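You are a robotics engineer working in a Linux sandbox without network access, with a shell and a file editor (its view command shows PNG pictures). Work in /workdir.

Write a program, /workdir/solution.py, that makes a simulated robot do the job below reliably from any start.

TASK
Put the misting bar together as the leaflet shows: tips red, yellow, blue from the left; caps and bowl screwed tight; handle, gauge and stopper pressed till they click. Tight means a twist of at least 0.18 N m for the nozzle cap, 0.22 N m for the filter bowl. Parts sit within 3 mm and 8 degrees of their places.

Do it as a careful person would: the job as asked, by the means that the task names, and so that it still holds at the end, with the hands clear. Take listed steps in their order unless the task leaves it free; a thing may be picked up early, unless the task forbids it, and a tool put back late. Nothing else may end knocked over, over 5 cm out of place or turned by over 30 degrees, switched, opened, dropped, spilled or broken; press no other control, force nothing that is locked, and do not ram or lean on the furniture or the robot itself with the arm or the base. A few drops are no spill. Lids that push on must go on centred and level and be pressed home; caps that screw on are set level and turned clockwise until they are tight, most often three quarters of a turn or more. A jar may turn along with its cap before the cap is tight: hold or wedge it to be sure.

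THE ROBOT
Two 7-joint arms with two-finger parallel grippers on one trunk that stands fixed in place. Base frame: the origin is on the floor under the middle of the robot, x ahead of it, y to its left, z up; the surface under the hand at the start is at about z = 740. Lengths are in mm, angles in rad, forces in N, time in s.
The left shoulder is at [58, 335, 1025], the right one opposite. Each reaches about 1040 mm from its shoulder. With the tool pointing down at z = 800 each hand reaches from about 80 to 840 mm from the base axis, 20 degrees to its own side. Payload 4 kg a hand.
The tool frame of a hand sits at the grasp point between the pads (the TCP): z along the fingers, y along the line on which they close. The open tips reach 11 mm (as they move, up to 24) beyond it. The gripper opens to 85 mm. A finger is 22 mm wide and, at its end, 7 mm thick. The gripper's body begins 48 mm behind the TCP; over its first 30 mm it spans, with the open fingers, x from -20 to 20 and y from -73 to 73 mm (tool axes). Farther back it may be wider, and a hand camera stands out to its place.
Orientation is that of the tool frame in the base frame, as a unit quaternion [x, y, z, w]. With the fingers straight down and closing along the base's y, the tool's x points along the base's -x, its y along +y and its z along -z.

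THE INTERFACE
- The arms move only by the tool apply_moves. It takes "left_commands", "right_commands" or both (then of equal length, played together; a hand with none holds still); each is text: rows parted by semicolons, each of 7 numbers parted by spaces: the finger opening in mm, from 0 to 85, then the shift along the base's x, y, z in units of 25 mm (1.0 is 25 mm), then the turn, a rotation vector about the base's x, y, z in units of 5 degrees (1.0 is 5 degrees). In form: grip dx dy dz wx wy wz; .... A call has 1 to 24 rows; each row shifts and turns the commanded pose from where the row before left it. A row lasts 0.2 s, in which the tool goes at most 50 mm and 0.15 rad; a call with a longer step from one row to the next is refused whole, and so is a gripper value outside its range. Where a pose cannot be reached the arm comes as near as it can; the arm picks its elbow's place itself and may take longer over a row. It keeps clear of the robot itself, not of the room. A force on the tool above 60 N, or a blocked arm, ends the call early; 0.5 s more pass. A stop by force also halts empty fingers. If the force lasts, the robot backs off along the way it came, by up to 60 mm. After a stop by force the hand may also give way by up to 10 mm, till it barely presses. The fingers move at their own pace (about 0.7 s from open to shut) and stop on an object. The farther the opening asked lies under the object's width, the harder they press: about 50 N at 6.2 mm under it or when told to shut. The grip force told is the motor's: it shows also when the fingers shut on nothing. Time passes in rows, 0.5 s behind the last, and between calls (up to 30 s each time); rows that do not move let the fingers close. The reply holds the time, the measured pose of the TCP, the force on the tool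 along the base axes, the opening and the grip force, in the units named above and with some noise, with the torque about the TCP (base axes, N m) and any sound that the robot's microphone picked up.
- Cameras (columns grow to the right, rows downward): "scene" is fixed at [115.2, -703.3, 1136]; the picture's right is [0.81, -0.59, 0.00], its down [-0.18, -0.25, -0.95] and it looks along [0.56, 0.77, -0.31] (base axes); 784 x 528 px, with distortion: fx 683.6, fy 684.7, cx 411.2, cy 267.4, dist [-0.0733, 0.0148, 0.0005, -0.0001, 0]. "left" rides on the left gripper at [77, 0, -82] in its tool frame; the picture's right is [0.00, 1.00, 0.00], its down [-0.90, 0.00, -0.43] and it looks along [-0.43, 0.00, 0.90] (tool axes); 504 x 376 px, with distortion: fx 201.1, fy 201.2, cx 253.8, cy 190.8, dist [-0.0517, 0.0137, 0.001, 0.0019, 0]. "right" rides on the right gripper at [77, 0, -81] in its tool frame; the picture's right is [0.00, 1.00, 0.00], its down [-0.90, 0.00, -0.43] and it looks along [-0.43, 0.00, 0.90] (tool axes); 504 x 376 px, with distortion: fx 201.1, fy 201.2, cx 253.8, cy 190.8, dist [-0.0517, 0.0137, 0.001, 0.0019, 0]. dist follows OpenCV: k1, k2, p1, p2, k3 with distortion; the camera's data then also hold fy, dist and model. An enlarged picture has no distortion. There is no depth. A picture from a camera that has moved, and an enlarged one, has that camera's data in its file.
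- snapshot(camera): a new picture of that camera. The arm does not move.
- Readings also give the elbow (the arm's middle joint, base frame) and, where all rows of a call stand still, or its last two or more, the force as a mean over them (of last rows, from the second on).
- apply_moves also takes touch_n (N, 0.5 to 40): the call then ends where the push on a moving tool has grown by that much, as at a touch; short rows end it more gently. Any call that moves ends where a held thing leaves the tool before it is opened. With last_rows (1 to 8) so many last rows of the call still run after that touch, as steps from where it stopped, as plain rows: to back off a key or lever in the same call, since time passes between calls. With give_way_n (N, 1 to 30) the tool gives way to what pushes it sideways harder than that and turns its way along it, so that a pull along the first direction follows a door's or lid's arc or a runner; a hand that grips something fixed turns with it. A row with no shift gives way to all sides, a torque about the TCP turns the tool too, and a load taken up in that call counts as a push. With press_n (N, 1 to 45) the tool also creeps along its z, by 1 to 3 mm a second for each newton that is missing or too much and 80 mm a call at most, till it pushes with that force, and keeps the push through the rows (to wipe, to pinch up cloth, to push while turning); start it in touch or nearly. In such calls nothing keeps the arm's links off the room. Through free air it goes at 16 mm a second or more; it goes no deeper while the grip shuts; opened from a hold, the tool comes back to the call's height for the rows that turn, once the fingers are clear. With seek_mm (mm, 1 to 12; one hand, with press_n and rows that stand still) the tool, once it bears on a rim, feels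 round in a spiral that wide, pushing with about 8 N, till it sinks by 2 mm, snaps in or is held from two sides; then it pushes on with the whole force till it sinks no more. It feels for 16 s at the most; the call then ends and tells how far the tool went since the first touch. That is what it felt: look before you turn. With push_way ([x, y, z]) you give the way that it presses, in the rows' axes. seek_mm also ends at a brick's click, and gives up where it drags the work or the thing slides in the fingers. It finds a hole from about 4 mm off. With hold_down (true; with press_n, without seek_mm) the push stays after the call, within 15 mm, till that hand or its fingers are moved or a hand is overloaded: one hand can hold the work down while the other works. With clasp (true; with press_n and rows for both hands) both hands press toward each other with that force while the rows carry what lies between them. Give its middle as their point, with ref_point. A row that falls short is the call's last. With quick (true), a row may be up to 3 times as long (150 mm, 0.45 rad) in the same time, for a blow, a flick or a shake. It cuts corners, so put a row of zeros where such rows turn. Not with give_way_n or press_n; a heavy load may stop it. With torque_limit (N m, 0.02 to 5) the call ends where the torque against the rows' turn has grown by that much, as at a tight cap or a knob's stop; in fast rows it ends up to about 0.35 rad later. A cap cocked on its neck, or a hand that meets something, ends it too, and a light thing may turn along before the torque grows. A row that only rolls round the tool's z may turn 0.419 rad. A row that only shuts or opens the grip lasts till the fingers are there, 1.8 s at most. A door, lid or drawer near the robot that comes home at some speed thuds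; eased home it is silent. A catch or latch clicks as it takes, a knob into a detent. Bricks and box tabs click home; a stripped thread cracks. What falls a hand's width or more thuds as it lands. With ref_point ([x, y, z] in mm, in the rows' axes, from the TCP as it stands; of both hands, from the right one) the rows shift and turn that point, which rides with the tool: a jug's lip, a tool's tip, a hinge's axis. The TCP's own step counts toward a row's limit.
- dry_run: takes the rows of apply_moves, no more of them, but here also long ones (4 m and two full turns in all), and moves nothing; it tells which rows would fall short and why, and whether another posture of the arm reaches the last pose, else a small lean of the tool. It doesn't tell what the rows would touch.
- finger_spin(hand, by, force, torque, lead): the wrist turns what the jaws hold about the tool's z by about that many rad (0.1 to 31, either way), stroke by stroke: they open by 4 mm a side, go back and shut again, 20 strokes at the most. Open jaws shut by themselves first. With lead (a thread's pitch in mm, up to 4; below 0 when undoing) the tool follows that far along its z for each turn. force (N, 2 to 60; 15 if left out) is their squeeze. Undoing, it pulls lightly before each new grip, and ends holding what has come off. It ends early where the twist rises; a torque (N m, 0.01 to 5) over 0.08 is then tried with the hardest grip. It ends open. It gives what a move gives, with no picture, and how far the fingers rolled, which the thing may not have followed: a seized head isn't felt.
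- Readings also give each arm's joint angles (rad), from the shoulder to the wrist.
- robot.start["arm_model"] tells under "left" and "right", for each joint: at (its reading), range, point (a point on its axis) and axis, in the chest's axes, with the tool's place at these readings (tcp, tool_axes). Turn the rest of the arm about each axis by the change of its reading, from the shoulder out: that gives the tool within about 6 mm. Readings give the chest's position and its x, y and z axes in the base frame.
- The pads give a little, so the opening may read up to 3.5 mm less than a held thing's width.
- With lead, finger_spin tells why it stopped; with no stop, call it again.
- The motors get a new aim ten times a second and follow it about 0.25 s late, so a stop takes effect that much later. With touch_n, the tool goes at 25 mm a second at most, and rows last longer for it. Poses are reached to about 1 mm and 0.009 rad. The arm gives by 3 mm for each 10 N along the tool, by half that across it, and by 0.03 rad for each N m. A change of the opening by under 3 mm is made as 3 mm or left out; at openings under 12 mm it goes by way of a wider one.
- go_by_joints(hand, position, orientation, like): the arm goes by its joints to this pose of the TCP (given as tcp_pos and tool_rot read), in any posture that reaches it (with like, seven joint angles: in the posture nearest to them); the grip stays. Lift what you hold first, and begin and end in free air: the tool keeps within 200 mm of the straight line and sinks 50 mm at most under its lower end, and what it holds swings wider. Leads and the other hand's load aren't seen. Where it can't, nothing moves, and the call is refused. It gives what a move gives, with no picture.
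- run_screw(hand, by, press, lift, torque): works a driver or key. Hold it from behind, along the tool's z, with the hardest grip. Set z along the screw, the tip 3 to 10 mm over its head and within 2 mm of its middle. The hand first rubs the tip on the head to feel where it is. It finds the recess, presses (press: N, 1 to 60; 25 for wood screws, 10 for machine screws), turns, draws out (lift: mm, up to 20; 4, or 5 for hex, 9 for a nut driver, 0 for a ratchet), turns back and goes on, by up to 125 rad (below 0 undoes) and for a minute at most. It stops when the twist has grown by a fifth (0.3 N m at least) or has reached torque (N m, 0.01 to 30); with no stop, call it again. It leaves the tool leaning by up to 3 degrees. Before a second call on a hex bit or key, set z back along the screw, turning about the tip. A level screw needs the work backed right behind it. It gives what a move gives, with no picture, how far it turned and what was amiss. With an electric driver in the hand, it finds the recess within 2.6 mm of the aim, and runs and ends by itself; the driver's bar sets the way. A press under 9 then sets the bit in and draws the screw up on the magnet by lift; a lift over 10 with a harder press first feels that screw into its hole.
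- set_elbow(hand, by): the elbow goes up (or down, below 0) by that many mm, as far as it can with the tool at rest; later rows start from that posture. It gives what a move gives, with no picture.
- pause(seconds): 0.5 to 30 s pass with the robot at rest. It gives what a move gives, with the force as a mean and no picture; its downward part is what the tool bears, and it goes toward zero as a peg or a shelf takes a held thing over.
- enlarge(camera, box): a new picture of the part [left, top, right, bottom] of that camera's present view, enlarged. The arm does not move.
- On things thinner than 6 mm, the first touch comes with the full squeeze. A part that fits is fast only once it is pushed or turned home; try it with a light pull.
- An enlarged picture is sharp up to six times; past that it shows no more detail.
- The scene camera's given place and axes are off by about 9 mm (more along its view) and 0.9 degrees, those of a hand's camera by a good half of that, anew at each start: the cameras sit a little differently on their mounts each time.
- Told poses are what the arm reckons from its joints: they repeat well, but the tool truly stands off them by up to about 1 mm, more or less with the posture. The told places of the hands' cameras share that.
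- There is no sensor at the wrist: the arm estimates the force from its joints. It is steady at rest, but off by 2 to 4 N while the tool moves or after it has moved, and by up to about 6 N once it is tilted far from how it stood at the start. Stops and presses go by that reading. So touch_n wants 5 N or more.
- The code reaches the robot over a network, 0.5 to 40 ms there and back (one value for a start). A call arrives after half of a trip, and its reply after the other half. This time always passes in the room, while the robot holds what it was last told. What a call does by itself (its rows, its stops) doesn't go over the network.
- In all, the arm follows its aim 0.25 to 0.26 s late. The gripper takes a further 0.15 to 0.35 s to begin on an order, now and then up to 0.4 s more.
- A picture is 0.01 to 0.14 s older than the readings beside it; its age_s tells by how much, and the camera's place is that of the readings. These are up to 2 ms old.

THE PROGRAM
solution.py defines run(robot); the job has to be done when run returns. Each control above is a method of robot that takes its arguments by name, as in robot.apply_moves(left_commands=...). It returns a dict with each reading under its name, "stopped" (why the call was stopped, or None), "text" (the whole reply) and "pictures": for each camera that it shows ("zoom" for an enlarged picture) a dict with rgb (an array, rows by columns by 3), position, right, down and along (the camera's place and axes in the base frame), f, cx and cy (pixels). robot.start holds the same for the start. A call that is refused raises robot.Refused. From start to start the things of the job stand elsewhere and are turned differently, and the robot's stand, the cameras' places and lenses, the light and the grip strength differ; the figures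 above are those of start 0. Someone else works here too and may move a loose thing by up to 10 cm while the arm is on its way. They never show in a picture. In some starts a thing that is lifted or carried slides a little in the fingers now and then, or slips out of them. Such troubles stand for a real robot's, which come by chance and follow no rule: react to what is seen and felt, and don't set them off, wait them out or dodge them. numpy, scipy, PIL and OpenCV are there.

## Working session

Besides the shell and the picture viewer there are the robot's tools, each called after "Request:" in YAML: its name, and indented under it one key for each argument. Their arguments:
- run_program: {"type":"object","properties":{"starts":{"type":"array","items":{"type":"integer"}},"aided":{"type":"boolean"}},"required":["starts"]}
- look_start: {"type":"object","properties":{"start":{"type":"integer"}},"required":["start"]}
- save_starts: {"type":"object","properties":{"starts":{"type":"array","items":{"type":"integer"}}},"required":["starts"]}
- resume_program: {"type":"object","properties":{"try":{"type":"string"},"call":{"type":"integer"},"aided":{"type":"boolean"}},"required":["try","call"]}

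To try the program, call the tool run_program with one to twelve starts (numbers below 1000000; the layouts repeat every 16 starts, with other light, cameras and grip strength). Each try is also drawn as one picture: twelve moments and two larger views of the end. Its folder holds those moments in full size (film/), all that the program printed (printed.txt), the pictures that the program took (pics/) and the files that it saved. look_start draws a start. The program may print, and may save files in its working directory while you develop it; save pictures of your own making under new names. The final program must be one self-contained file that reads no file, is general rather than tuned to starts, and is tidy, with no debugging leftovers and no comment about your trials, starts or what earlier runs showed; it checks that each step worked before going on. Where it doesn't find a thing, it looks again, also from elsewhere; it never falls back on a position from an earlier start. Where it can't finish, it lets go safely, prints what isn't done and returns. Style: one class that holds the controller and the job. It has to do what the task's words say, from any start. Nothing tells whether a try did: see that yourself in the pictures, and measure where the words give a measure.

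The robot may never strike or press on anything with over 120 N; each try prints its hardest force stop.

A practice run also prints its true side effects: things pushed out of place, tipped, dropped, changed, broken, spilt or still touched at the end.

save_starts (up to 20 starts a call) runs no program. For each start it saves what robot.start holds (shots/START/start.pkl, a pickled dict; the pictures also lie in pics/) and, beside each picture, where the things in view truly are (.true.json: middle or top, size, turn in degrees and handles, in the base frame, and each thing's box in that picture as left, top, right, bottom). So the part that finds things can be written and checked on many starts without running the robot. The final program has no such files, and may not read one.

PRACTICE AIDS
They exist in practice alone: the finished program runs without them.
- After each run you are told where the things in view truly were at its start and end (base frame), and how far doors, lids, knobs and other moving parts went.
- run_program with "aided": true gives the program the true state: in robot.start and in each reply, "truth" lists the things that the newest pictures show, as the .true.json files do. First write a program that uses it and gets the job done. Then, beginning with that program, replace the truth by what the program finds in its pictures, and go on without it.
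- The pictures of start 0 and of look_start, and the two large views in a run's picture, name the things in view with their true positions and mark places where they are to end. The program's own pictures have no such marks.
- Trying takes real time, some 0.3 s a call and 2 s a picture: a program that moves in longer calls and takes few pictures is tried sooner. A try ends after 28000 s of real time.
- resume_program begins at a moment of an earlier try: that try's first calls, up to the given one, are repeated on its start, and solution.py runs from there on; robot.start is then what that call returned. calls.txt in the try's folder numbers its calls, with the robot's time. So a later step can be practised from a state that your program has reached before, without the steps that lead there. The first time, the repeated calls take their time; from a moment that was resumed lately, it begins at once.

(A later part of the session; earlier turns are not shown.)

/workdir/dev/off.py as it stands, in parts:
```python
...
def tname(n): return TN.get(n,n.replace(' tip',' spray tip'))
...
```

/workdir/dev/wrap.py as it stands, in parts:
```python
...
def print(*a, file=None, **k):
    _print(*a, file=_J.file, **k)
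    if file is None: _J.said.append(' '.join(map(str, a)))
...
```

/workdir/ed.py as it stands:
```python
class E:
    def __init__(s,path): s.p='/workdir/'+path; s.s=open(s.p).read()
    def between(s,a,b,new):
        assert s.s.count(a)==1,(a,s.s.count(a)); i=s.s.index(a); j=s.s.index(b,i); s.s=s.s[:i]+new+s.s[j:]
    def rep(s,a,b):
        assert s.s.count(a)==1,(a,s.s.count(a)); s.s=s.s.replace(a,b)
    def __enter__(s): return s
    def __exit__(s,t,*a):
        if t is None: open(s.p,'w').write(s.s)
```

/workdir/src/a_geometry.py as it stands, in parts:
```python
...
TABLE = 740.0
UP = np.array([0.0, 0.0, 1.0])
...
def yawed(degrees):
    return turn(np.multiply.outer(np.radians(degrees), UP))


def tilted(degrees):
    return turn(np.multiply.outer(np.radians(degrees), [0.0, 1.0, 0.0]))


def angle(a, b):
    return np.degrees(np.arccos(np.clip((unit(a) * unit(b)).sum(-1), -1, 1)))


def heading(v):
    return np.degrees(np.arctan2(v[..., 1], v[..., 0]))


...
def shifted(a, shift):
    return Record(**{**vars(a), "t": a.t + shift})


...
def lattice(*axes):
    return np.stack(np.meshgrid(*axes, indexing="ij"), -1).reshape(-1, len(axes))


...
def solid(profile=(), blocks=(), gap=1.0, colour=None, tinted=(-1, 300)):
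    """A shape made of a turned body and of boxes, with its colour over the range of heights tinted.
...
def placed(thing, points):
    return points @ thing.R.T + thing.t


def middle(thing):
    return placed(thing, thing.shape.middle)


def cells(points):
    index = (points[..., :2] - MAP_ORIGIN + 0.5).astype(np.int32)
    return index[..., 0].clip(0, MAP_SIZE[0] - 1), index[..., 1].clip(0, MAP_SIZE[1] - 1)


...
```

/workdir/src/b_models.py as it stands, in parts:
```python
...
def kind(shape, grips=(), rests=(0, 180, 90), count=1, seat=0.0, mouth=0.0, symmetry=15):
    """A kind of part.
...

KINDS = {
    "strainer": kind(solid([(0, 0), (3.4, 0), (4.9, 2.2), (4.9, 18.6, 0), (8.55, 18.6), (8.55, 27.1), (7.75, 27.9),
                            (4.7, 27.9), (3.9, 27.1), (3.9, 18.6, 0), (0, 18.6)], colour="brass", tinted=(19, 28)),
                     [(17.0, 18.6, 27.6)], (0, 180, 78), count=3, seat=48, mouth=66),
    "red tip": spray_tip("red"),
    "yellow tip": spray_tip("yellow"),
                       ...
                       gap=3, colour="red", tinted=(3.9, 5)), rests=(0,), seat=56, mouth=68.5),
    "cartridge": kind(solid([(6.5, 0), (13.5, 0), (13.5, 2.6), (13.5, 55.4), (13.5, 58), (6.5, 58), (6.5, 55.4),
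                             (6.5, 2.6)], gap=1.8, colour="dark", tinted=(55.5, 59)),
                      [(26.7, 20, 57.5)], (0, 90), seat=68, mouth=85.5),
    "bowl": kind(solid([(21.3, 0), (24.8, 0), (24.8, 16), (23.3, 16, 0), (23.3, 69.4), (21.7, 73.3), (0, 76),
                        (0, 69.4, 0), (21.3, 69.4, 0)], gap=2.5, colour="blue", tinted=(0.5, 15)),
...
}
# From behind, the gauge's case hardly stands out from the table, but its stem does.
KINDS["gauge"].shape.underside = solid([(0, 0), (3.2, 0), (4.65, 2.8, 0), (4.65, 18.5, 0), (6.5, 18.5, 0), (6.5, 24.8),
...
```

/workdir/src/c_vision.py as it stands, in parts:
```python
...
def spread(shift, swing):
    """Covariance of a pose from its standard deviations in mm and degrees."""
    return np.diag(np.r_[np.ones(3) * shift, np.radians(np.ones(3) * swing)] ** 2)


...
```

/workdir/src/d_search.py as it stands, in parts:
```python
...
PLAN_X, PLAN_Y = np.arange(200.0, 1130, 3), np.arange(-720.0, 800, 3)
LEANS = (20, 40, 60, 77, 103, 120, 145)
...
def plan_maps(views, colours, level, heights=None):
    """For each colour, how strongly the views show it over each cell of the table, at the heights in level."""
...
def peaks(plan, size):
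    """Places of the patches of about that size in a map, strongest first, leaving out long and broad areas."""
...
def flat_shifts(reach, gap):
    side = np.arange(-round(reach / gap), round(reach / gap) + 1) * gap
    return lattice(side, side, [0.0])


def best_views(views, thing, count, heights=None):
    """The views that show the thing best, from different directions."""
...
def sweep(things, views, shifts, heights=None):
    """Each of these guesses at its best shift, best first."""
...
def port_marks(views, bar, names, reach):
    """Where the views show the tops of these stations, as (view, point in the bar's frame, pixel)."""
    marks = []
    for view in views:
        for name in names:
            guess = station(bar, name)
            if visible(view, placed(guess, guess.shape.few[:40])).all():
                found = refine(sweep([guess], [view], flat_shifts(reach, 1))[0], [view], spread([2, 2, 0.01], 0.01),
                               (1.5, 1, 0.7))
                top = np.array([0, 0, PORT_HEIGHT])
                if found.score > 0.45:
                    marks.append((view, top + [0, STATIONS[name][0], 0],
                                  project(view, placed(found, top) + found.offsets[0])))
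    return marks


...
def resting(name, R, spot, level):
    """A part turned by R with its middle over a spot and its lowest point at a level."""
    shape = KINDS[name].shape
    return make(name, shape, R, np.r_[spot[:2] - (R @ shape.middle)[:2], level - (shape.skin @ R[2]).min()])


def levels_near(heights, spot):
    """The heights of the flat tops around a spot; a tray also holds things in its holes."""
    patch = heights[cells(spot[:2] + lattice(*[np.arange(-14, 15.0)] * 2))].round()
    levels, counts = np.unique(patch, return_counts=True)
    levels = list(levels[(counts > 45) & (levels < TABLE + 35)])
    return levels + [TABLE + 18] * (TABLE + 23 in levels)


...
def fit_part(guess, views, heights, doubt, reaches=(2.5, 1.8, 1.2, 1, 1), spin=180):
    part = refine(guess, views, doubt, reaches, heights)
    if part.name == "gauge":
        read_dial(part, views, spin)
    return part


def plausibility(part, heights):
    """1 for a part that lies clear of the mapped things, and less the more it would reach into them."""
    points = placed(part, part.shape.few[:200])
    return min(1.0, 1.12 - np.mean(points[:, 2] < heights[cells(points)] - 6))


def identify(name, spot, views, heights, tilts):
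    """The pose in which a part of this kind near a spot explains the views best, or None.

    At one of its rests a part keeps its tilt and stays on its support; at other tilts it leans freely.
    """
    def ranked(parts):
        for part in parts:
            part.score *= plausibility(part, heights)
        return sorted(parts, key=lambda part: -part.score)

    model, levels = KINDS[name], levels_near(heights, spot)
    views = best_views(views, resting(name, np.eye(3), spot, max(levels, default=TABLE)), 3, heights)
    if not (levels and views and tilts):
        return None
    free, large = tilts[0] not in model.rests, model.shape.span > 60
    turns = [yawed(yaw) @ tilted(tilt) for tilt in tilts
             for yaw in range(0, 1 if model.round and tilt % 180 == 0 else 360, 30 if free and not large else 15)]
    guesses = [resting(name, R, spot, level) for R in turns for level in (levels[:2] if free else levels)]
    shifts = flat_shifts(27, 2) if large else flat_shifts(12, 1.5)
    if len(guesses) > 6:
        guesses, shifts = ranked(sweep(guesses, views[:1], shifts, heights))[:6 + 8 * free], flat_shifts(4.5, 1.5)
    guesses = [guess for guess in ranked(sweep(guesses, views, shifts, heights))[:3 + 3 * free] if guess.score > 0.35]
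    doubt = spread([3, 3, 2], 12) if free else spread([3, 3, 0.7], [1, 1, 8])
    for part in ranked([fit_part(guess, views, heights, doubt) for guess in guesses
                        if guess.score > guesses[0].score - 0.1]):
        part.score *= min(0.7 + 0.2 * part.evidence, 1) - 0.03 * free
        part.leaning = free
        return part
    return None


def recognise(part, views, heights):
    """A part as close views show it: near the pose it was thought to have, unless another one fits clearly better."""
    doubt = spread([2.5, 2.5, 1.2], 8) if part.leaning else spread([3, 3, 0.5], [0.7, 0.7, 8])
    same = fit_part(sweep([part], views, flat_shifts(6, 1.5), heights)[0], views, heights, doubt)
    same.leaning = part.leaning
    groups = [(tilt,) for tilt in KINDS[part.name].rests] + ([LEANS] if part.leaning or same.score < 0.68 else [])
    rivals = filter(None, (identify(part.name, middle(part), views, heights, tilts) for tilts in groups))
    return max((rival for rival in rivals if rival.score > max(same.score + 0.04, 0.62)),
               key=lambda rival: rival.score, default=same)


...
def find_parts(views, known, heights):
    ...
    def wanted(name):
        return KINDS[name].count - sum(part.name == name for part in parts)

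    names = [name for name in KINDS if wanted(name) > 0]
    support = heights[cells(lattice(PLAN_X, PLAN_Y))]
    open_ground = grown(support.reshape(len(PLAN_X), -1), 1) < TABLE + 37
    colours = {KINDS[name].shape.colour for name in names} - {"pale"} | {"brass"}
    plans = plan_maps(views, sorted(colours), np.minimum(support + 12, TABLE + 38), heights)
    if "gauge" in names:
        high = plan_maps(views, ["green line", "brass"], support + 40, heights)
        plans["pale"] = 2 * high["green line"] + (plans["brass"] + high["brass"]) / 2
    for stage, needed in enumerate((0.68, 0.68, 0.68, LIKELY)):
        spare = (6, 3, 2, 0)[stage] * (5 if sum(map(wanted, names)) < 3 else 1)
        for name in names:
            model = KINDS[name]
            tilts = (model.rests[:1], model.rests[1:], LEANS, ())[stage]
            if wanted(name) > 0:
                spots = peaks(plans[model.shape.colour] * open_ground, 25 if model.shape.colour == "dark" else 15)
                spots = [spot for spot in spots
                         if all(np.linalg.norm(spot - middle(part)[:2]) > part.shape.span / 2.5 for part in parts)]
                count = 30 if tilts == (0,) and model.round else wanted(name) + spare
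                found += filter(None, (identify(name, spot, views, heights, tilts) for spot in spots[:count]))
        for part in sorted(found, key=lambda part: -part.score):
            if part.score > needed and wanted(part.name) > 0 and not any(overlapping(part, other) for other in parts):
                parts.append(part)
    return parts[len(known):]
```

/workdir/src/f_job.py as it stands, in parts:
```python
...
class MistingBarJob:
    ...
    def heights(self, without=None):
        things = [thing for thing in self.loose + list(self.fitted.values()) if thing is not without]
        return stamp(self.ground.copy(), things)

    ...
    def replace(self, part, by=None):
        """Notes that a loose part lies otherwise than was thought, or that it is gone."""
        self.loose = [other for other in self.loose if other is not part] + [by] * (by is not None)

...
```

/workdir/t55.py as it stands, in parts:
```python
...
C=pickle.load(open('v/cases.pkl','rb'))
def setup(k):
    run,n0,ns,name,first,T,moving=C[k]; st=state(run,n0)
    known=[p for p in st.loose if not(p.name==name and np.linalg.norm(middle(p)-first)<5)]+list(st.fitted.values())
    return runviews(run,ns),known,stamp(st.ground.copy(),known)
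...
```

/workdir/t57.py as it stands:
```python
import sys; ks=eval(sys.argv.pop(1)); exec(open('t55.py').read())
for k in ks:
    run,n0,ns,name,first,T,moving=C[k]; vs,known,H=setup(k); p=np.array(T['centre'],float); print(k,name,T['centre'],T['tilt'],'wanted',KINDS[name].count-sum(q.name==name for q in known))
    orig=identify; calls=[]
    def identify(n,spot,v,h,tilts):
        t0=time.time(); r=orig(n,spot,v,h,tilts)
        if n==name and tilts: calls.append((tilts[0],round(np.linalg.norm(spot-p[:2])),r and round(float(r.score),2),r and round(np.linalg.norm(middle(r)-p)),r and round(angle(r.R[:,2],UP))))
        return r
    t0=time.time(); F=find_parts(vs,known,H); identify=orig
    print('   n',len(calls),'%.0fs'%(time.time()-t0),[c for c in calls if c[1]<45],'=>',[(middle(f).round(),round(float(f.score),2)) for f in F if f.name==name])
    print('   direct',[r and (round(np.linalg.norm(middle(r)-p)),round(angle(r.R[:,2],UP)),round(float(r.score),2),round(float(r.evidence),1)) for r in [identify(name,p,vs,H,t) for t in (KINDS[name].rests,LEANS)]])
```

View /workdir/v/a.png

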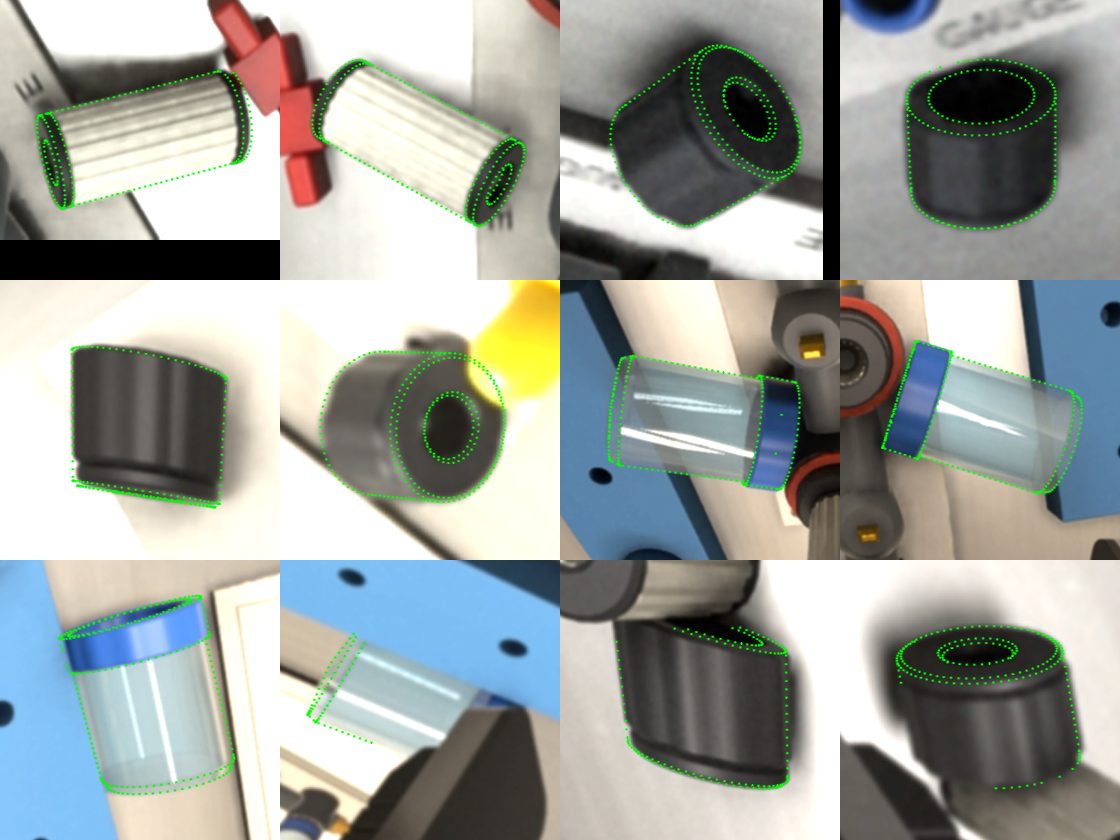

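```bash
cd /workdir && python3 - <<'E'
from ed import E
with E('src/d_search.py') as e:
    e.between("def plausibility(","def recognise(",'''def plausibility(part, heights):
    """1 for a part that lies clear of the mapped things, and less the more it would reach into them."""
    points = placed(part, part.shape.few[:200])
    return min(1.0, 1.12 - np.mean(points[:, 2] < heights[cells(points)] - 6))


def is_propped(part, heights):
    """Whether anything is near enough for a part to lean on it."""
    return np.ptp(heights[cells(placed(part, 1.3 * part.shape.few - 0.3 * part.shape.middle))]) > 3


def identify(name, spot, views, heights, tilts):
    """The pose in which a part of this kind, with its coloured end near a spot, explains the views best; or None.

    At one of its rests a part keeps its tilt and stays on its support; at other tilts it leans freely.
    """
    def ranked(parts):
        for part in parts:
            part.score *= plausibility(part, heights)
        return sorted(parts, key=lambda part: -part.score)

    model, levels = KINDS[name], levels_near(heights, spot)
    views = best_views(views, resting(name, np.eye(3), spot, max(levels, default=TABLE)), 3, heights)
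    if not (levels and views and tilts):
        return None
    free, large = tilts[0] not in model.rests, model.shape.span > 60
    turns = [yawed(yaw) @ tilted(tilt) for tilt in tilts
             for yaw in range(0, 1 if model.round and tilt % 180 == 0 else 360, 30 if free and not large else 15)]
    offset = model.shape.middle - coloured_end(model.shape)
    guesses = [resting(name, R, spot[:2] + (R @ offset)[:2], level)
               for R in turns for level in (levels[:1] if free else levels)]
    shifts, ray = flat_shifts(12 + 9 * large, 1.5), views[0].eye - guesses[0].t
    if len(guesses) > 6:
        best = ranked(sweep(guesses, views[:1], shifts, heights))[:6 + 8 * free]
        lifts = (0, -6, 6, 12) if free and len(views) > 1 else (0,)
        guesses, shifts = [shifted(one, lift * ray / ray[2]) for one in best for lift in lifts], flat_shifts(4.5, 1.5)
    guesses = [guess for guess in ranked(sweep(guesses, views, shifts, heights))[:3 + 3 * free] if guess.score > 0.35]
    if not guesses:
        return None
    doubt = spread([3, 3, 2], 12) if free else spread([3, 3, 0.7], [1, 1, 8])
    part = ranked([fit_part(one, views, heights, doubt) for one in guesses if one.score > guesses[0].score - 0.1])[0]
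    part.score *= min(0.7 + 0.2 * part.evidence, 1) - free * (0.03 if is_propped(part, heights) else 0.2)
    part.leaning = free
    return part


''')
    e.rep('''    rivals = filter(None, (identify(part.name, middle(part), views, heights, tilts) for tilts in groups))
''','''    spot = placed(part, coloured_end(part.shape))
    rivals = filter(None, (identify(part.name, spot, views, heights, tilts) for tilts in groups))
''')
    e.rep('''def levels_near(''','''def coloured_end(shape):
    """The point on a shape's axis at which its colour is to be seen when it lies on its side."""
    return (shape.underside or shape).tint[:, 2].mean() * UP


def levels_near(''')
    e.rep('''        plans["pale"] = 2 * high["green line"] + (plans["brass"] + high["brass"]) / 2
''','''        plans["stem"] = (plans["brass"] + high["brass"]) / 2
        plans["pale"] = 2 * high["green line"] + plans["stem"]
''')
    e.rep('''                spots = peaks(plans[model.shape.colour] * open_ground, 25 if model.shape.colour == "dark" else 15)
''','''                sign = "stem" if name == "gauge" and stage else model.shape.colour
                spots = peaks(plans[sign] * open_ground, 25 if sign == "dark" else 15)
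''')
E
python3 - <<'E'
import re
s=open('/workdir/t55.py').read()
s=s.replace("                moving=","                if not T: T=[t for m in ms if n<m['n']<n+90 for t in m['truth'] or [] if t['name']==tname(step[0]) and all(p.name!=step[0] or np.linalg.norm(middle(p)-t['centre'])>12 for p in known)][:1]\n                moving=")
open('/workdir/t55.py','w').write(s)
E
rm v/cases.pkl; python3 t55.py; cat > bench.sh <<'E'
(python3 t55.py "range(0,len(C),2)" > v/b0.txt & python3 t55.py "range(1,len(C),2)" > v/b1.txt; wait); cat v/b0.txt v/b1.txt | sort -n > v/$1.txt; awk '{print $4}' v/$1.txt | sort | uniq -c
python3 - <<F
a,b=({l.split()[0]:l.strip().replace('array','') for l in open('v/%s.txt'%n)} for n in ('$1','$2'))
for k in a:
    if a[k].split()[3] in('FALSE','POSE') or k in b and a[k].split()[3]!=b[k].split()[3] and ' None ' not in b[k]: print(b.get(k,'? ? ? ?').split()[3],'->',a[k])
F
E
bash bench.sh new base
```

```text
     23 FALSE
     33 MISS
    132 OK
      2 POSE
      2 none
MISS -> 3 6400 redtip FALSE ([652.0, 50.0, 748.0], 102) (([795., 245., 744.]), 59, 0.55) 3s
FALSE -> 6 6400 cap OK ([439.0, 201.0, 756.0], 90) (([439., 202., 756.]), 90, 0.59) 4s
FALSE -> 10 6400 handle FALSE None (([645., 188., 749.]), 1, 0.66) 2s
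FALSE -> 11 6400 gauge FALSE None (([468., 175., 761.]), 180, 0.76) 4s
FALSE -> 18 6403 cap OK ([761.0, -108.0, 780.0], 90) (([ 759., -108.,  780.]), 91, 0.63) 5s
FALSE -> 19 6403 cap FALSE ([615.0, -159.0, 892.0], 179) (([ 640., -373.,  752.]), 1, 0.69) 1s
FALSE -> 28 6405 strainer OK ([423.0, -166.0, 747.0], 79) (([ 423., -165.,  748.]), 79, 0.68) 5s
FALSE -> 32 6405 cap FALSE ([661.0, 88.0, 752.0], 180) (([ 658., -125.,  769.]), 29, 0.57) 4s
FALSE -> 36 6405 bowl FALSE ([568.0, 211.0, 838.0], 0) (([648., 397., 764.]), 91, 0.68) 3s
FALSE -> 43 6408 cap FALSE None (([314.,  39., 752.]), 179, 0.78) 2s
FALSE -> 44 6408 cap FALSE None (([431., -17., 753.]), 1, 0.61) 4s
FALSE -> 45 6408 ring FALSE None (([471., 154., 742.]), 0, 0.78) 0s
FALSE -> 47 6408 gauge FALSE None (([635.,  20., 761.]), 0, 0.88) 8s
FALSE -> 48 6408 stopper FALSE None (([ 607., -335.,  747.]), 90, 0.88) 1s
FALSE -> 56 6412 handle FALSE None (([533.,  23., 749.]), 1, 0.89) 1s
FALSE -> 57 6412 stopper FALSE None (([ 670., -234.,  747.]), 90, 0.84) 1s
FALSE -> 63 6414 bluetip MISS ([607.0, -19.0, 764.0], 0) [] 4s
FALSE -> 65 6414 cap MISS ([338.0, 123.0, 756.0], 90) [] 4s
FALSE -> 67 6414 ring FALSE ([540.0, 347.0, 856.0], 180) (([466., 285., 742.]), 0, 0.78) 0s
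MISS -> 69 6414 bowl OK ([469.0, 346.0, 770.0], 104) (([469., 346., 770.]), 103, 0.76) 6s
MISS -> 71 6414 gauge OK ([372.0, 300.0, 755.0], 55) (([372., 299., 755.]), 56, 0.69) 4s
FALSE -> 74 8001 strainer MISS ([540.0, -356.0, 754.0], 180) [] 4s
MISS -> 78 8001 cap FALSE ([-130.0, -461.0, 16.0], 90) (([ 786., -260.,  756.]), 28, 0.57) 8s
FALSE -> 81 8001 cartridge FALSE None (([540.,  66., 753.]), 89, 0.68) 6s
FALSE -> 82 8001 bowl FALSE ([621.0, 155.0, 838.0], 0) (([890., 182., 765.]), 92, 0.79) 6s
MISS -> 84 8001 gauge OK ([559.0, -60.0, 761.0], 180) (([558., -59., 761.]), 179, 0.77) 11s
MISS -> 86 8002 strainer FALSE ([381.0, -146.0, 747.0], 79) (([ 726., -306.,  770.]), 78, 0.56) 3s
POSE -> 90 8002 bluetip POSE ([604.0, -289.0, 757.0], 80) (([ 605., -288.,  749.]), 102, 0.64) 1s
MISS -> 91 8002 cap OK ([538.0, -52.0, 756.0], 90) (([537., -52., 756.]), 90, 0.62) 5s
FALSE -> 110 8004 bowl FALSE None (([548., 315., 765.]), 91, 0.79) 3s
FALSE -> 111 8004 handle FALSE None (([591., 139., 749.]), 92, 0.72) 2s
FALSE -> 112 8004 gauge FALSE None (([417.,  46., 761.]), 179, 0.82) 3s
FALSE -> 113 8004 stopper FALSE None (([ 399., -172.,  748.]), 90, 0.87) 3s
OK -> 129 8007 strainer POSE ([830.0, -85.0, 747.0], 79) (([835., -92., 747.]), 78, 0.69) 1s
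FALSE -> 174 8011 cap FALSE ([663.0, 194.0, 756.0], 90) (([627.,   6., 756.]), 30, 0.59) 6s
MISS -> 179 8011 gauge OK ([638.0, 281.0, 761.0], 180) (([638., 281., 762.]), 180, 0.79) 7s
FALSE -> 187 8013 cap MISS ([457.0, -327.0, 16.0], 90) [] 4s
FALSE -> 191 8013 bowl OK ([678.0, 300.0, 781.0], 83) (([678., 300., 783.]), 83, 0.63) 13s
OK -> 193 8013 gauge MISS ([879.0, 138.0, 755.0], 55) [] 3s
FALSE -> 201 8015 cap MISS ([651.0, 195.0, 756.0], 90) [] 8s
```

```bash
cd /workdir && (python3 t57.py "[129,177,193]" > v/b0.txt & python3 t57.py "[127,139,149,65,74]" > v/b1.txt; wait); cat v/b0.txt v/b1.txt; grep "cartridge\|bowl" v/new.txt | sed 's/array//'
```

```text
129 strainer [830.0, -85.0, 747.0] 79 wanted 1
   n 30 2s [(0, 22, 0.5, 34, 0), (0, 9, 0.28, 13, 0), (180, 22, 0.69, 8, 78), (180, 9, 0.69, 8, 78)] => [(array([835., -92., 747.]), 0.69)]
   direct [(8, 78, 0.68, 1.0), (8, 72, 0.53, 1.0)]
177 cartridge [515.0, 280.0, 761.0] 74 wanted 1
   n 37 5s [(0, 24, None, None, None), (90, 24, 0.55, 8, 90), (20, 24, 0.5, 6, 101)] => []
   direct [(8, 90, 0.55, 2.0), (15, 145, 0.51, 2.0)]
193 gauge [879.0, 138.0, 755.0] 55 wanted 1
   n 13 3s [(0, 16, 0.27, 25, 1)] => []
   direct [(1, 56, 0.92, 2.0), (2, 55, 0.74, 2.0)]
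127 gauge [828.0, -29.0, 761.0] 180 wanted 1
   n 37 7s [(0, 29, 0.36, 53, 1)] => []
   direct [(1, 177, 0.79, 2.0), (5, 158, 0.53, 1.7)]
139 gauge [475.0, -26.0, 761.0] 90 wanted 1
   n 37 9s [(0, 39, None, None, None)] => []
   direct [(1, 90, 0.72, 1.3), (15, 44, 0.36, 1.8)]
149 bowl [839.0, 326.0, 764.0] 92 wanted 1
   n 39 12s [(91, 31, 0.54, 1, 91), (91, 43, 0.51, 14, 89), (91, 33, 0.33, 4, 93), (0, 31, 0.32, 33, 1), (0, 43, 0.38, 25, 2), (0, 33, None, None, None), (20, 31, 0.45, 8, 98), (20, 43, 0.41, 34, 20), (20, 33, 0.34, 25, 40)] => []
   direct [(1, 91, 0.41, 0.9), (4, 78, 0.42, 1.0)]
65 cap [338.0, 123.0, 756.0] 90 wanted 1
   n 57 4s [] => []
   direct [(1, 90, 0.61, 1.0), (1, 107, 0.39, 0.9)]
74 strainer [540.0, -356.0, 754.0] 180 wanted 1
   n 57 4s [(0, 31, None, None, None), (180, 31, 0.45, 15, 78), (20, 31, 0.48, 8, 146)] => []
   direct [(2, 179, 0.67, 1.0), (7, 146, 0.48, 1.0)]
21 6403 cartridge OK ([655.0, 171.0, 781.0], 0) (([655., 171., 781.]), 0, 0.61) 9s
22 6403 bowl MISS ([723.0, 403.0, 38.0], 180) [] 7s
35 6405 cartridge none None [] 9s
36 6405 bowl FALSE ([568.0, 211.0, 838.0], 0) (([648., 397., 764.]), 91, 0.68) 3s
68 6414 cartridge OK ([642.0, 418.0, 769.0], 0) (([643., 418., 769.]), 0, 0.73) 1s
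69 6414 bowl OK ([469.0, 346.0, 770.0], 104) (([469., 346., 770.]), 103, 0.76) 6s
81 8001 cartridge FALSE None (([540.,  66., 753.]), 89, 0.68) 6s
82 8001 bowl FALSE ([621.0, 155.0, 838.0], 0) (([890., 182., 765.]), 92, 0.79) 6s
95 8002 cartridge OK ([689.0, 95.0, 769.0], 0) (([687.,  96., 769.]), 0, 0.78) 1s
96 8002 bowl OK ([730.0, 110.0, 765.0], 92) (([729., 110., 765.]), 91, 0.81) 1s
109 8004 cartridge OK ([601.0, 165.0, 754.0], 90) (([601., 164., 753.]), 89, 0.61) 9s
110 8004 bowl FALSE None (([548., 315., 765.]), 91, 0.79) 3s
124 8006 cartridge OK ([627.0, 282.0, 753.0], 90) (([627., 282., 754.]), 89, 0.7) 3s
125 8006 bowl OK ([822.0, 184.0, 765.0], 92) (([823., 185., 765.]), 92, 0.83) 3s
148 8009 cartridge OK ([629.0, 364.0, 765.0], 90) (([630., 364., 765.]), 90, 0.57) 9s
149 8009 bowl MISS ([839.0, 326.0, 764.0], 92) [] 12s
162 8010 cartridge OK ([481.0, 441.0, 753.0], 90) (([481., 441., 753.]), 91, 0.63) 9s
163 8010 bowl MISS ([715.0, 176.0, 764.0], 92) [] 12s
177 8011 cartridge MISS ([515.0, 280.0, 761.0], 74) [] 5s
190 8013 cartridge MISS ([617.0, 329.0, 837.0], 0) [] 8s
191 8013 bowl OK ([678.0, 300.0, 781.0], 83) (([678., 300., 783.]), 83, 0.63) 13s
203 8015 cartridge OK ([572.0, 118.0, 753.0], 90) (([572., 118., 753.]), 91, 0.67) 10s
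204 8015 bowl OK ([949.0, 54.0, 765.0], 92) (([947.,  55., 765.]), 91, 0.64) 13s
```

```bash
cd /workdir && python3 - <<'E'
from ed import E
with E('src/d_search.py') as e:
    e.rep('''        high = plan_maps(views, ["green line", "brass"], support + 40, heights)
        plans["stem"] = (plans["brass"] + high["brass"]) / 2
        plans["pale"] = 2 * high["green line"] + plans["stem"]
''','''        layers = [plan_maps(views, ["brass"], support + level, heights)["brass"] for level in (6, 20, 34)]
        plans["stem"] = np.max(layers, 0)
        plans["pale"] = 2 * plan_maps(views, ["green line"], support + 40, heights)["green line"] + np.mean(layers, 0)
''')
with E('src/b_models.py') as e:
    e.rep('''    "cartridge": kind(solid([(6.5, 0), (13.5, 0), (13.5, 2.6), (13.5, 55.4), (13.5, 58), (6.5, 58), (6.5, 55.4),
                             (6.5, 2.6)], gap=1.8, colour="dark", tinted=(55.5, 59)),
                      [(26.7, 20, 57.5)], (0, 90), seat=68, mouth=85.5),
''','''    "cartridge": kind(cartridge_body((55.5, 59)), [(26.7, 20, 57.5)], (0, 90), seat=68, mouth=85.5),
''')
    e.rep('''KINDS = {
''','''def cartridge_body(dark_end):
    return solid([(6.5, 0), (13.5, 0), (13.5, 2.6), (13.5, 55.4), (13.5, 58), (6.5, 58), (6.5, 55.4), (6.5, 2.6)],
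                 gap=1.8, colour="dark", tinted=dark_end)


KINDS = {
''')
    e.rep('''# From behind, the gauge''','''KINDS["cartridge"].shape.underside = cartridge_body((-1, 2.5))
# From behind, the gauge''')
E
cat > t59.py <<'E'
import sys; exec(open('t55.py').read())
k=177; vs,known,H=setup(k); p=np.array(C[k][5]['centre'])
orig=fit_part
def fit_part(g,v,h,d):
    r=orig(g,v,h,d); r2=orig(g,v,h,d,(5,3.5,2.5,1.8,1.2,1,1)); print(*[((middle(x)-p).round(),round(angle(x.R[:,2],UP)),round(heading(x.R[:,2])),round(float(x.score),2)) for x in (g,r,r2)]); return r
sup=H[cells(lattice(PLAN_X,PLAN_Y))]; sp=peaks(plan_maps(vs,['dark'],np.minimum(sup+12,TABLE+38),H)['dark'],25); s=min(sp,key=lambda s:np.linalg.norm(s-p[:2])); print(s,levels_near(H,s))
identify('cartridge',s,vs,H,LEANS)
E
python3 t59.py | sed 's/array//g'; python3 t57.py "[193,127,139,148,162,109]"
```

```text
[497. 276.] [np.float32(740.0)]
(([-1., -6., -7.]), 77, -15, 0.57) (([-1., -6., -7.]), 76, -16, 0.45) (([-1., -6., -7.]), 75, -16, 0.45)
(([-1., -2., -7.]), 77, -30, 0.56) (([-1., -1., -7.]), 79, -30, 0.46) (([-1., -1., -6.]), 82, -27, 0.52)
(([-2., -8., -1.]), 77, -15, 0.55) (([-2., -8., -1.]), 76, -15, 0.45) (([-2., -6., -2.]), 84, -14, 0.47)
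(([ -4., -10.,   5.]), 77, -15, 0.53) (([ -3., -10.,   4.]), 76, -15, 0.44) (([ -3., -10.,   4.]), 82, -16, 0.46)
(([-1., -4., -1.]), 77, -30, 0.52) (([-1., -3., -2.]), 80, -31, 0.42) (([-0., -2., -2.]), 83, -28, 0.48)
(([-4., -8.,  5.]), 77, -30, 0.5) (([-4., -8.,  3.]), 81, -31, 0.42) (([-4., -8.,  3.]), 84, -33, 0.41)
193 gauge [879.0, 138.0, 755.0] 55 wanted 1
   n 15 2s [(0, 16, 0.27, 25, 1)] => []
   direct [(1, 56, 0.92, 2.0), (2, 55, 0.74, 2.0)]
127 gauge [828.0, -29.0, 761.0] 180 wanted 1
   n 34 7s [(0, 26, 0.31, 29, 0), (180, 8, 0.79, 1, 177)] => [(array([828., -29., 761.]), 0.79)]
   direct [(1, 177, 0.79, 2.0), (5, 158, 0.53, 1.7)]
139 gauge [475.0, -26.0, 761.0] 90 wanted 1
   n 37 9s [] => []
   direct [(1, 90, 0.72, 1.3), (15, 44, 0.36, 1.8)]
148 cartridge [629.0, 364.0, 765.0] 90 wanted 1
   n 57 8s [(0, 13, None, None, None), (90, 13, 0.56, 1, 90), (20, 13, 0.46, 1, 77)] => [(array([630., 364., 765.]), 0.56)]
   direct [(1, 90, 0.57, 1.0), (3, 103, 0.45, 1.0)]
162 cartridge [481.0, 441.0, 753.0] 90 wanted 1
   n 55 9s [(0, 27, None, None, None), (0, 30, None, None, None), (90, 27, 0.63, 0, 91), (90, 30, 0.62, 1, 90), (20, 27, 0.43, 13, 79)] => [(array([481., 441., 753.]), 0.63)]
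   direct [(21, 89, 0.41, 2.0), (19, 121, 0.37, 2.0)]
109 cartridge [601.0, 165.0, 754.0] 90 wanted 1
   n 57 9s [(0, 27, 0.26, 27, 1), (0, 36, None, None, None), (90, 27, 0.65, 1, 91), (20, 27, 0.54, 1, 78)] => [(array([601., 164., 753.]), 0.65)]
   direct [(2, 91, 0.67, 1.8), (7, 77, 0.49, 1.8)]
```

```bash
cd /workdir && python3 - <<'E'
from ed import E
with E('src/d_search.py') as e:
    e.between('''            if wanted(name) > 0:
                sign''','''        for part in sorted(found''','''            for sign in [model.shape.colour, "stem"][:(wanted(name) > 0) * (2 if name == "gauge" and stage else 1)]:
                spots = [spot for spot in peaks(plans[sign] * open_ground, 25 if sign == "dark" else 15)
                         if all(np.linalg.norm(spot - middle(part)[:2]) > part.shape.span / 2.5 for part in parts)]
                count = 30 if tilts == (0,) and model.round else wanted(name) + spare
                found += filter(None, (identify(name, spot, views, heights, tilts) for spot in spots[:count]))
''')
    e.rep('''        for name in names:
            model = KINDS[name]
            tilts = (''','''        for name in filter(wanted, names):
            model = KINDS[name]
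            tilts = (''')
    e.rep('''[model.shape.colour, "stem"][:(wanted(name) > 0) * (2 if name == "gauge" and stage else 1)]''','''[model.shape.colour] + ["stem"] * (name == "gauge" and stage > 0)''')
    e.between('''        lifts = (0, -6, 6, 12)''','''    guesses = [guess for guess in ranked''','''        lifts = (0, -6, 6, 12) if free and len(views) > 1 else (0,)
        guesses = [shifted(spun(one, yaw), lift * ray / ray[2])
                   for one in best for lift in lifts for yaw in ((0, -5, 5) if large else (0,))]
        shifts = flat_shifts(4.5, 1.5)
''')
with E('src/a_geometry.py') as e:
    e.rep('''def cells(points):''','''def spun(thing, degrees):
    """A thing turned about the vertical through its middle."""
    R = yawed(degrees) @ thing.R
    return Record(**{**vars(thing), "R": R, "t": middle(thing) - R @ thing.shape.middle})


def cells(points):''')
E
python3 t59.py | sed 's/array//g'; python3 t57.py "[193,177,191,149]"
```

```text
[497. 276.] [np.float32(740.0)]
(([-2., -2., -7.]), 77, -25, 0.61) (([-2., -2., -8.]), 74, -23, 0.54) (([-2., -2., -7.]), 73, -23, 0.55)
(([-1., -7., -7.]), 77, -10, 0.58) (([-2., -7., -6.]), 79, -12, 0.46) (([-2., -7., -6.]), 79, -12, 0.46)
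(([-1., -6., -7.]), 77, -15, 0.57) (([-1., -6., -7.]), 76, -16, 0.45) (([-1., -6., -7.]), 75, -16, 0.45)
(([-2., -8., -1.]), 77, -10, 0.57) (([-2., -8., -3.]), 80, -10, 0.44) (([-2., -7., -3.]), 81, -12, 0.45)
(([-1., -2., -7.]), 77, -30, 0.56) (([-1., -1., -7.]), 79, -30, 0.46) (([-1., -1., -6.]), 82, -27, 0.52)
(([-2., -8., -1.]), 77, -15, 0.55) (([-2., -8., -1.]), 76, -15, 0.45) (([-2., -6., -2.]), 84, -14, 0.47)
193 gauge [879.0, 138.0, 755.0] 55 wanted 1
   n 21 3s [(0, 16, 0.27, 25, 1), (180, 16, 0.92, 1, 56)] => [(array([878., 139., 756.]), 0.92)]
   direct [(1, 56, 0.92, 2.0), (2, 55, 0.74, 2.0)]
177 cartridge [515.0, 280.0, 761.0] 74 wanted 1
   n 37 5s [(0, 24, None, None, None), (90, 24, 0.5, 8, 91), (20, 24, 0.61, 1, 106)] => [(array([515., 280., 760.]), 0.61)]
   direct [(8, 90, 0.44, 1.9), (1, 106, 0.61, 2.0)]
191 bowl [678.0, 300.0, 781.0] 83 wanted 1
   n 39 13s [(91, 30, 0.51, 5, 91), (91, 31, 0.53, 5, 90), (91, 43, 0.3, 78, 91), (91, 23, 0.37, 40, 89), (0, 30, None, None, None), (0, 31, 0.2, 31, 0), (0, 43, None, None, None), (0, 23, None, None, None), (20, 30, 0.63, 2, 83), (20, 31, 0.63, 2, 83), (20, 43, 0.3, 19, 41), (20, 23, 0.38, 13, 39)] => [(array([678., 300., 783.]), 0.63)]
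   direct [(52, 92, 0.33, 1.3), (2, 83, 0.57, 2.0)]
149 bowl [839.0, 326.0, 764.0] 92 wanted 1
   n 39 13s [(91, 31, 0.58, 1, 91), (91, 43, 0.51, 7, 89), (91, 33, 0.35, 6, 91), (0, 31, 0.32, 33, 1), (0, 43, 0.38, 25, 2), (0, 33, None, None, None), (20, 31, 0.53, 5, 95), (20, 43, 0.41, 34, 21), (20, 33, 0.35, 18, 39)] => [(array([839., 325., 764.]), 0.58)]
   direct [(2, 90, 0.57, 1.0), (4, 78, 0.42, 1.0)]
```

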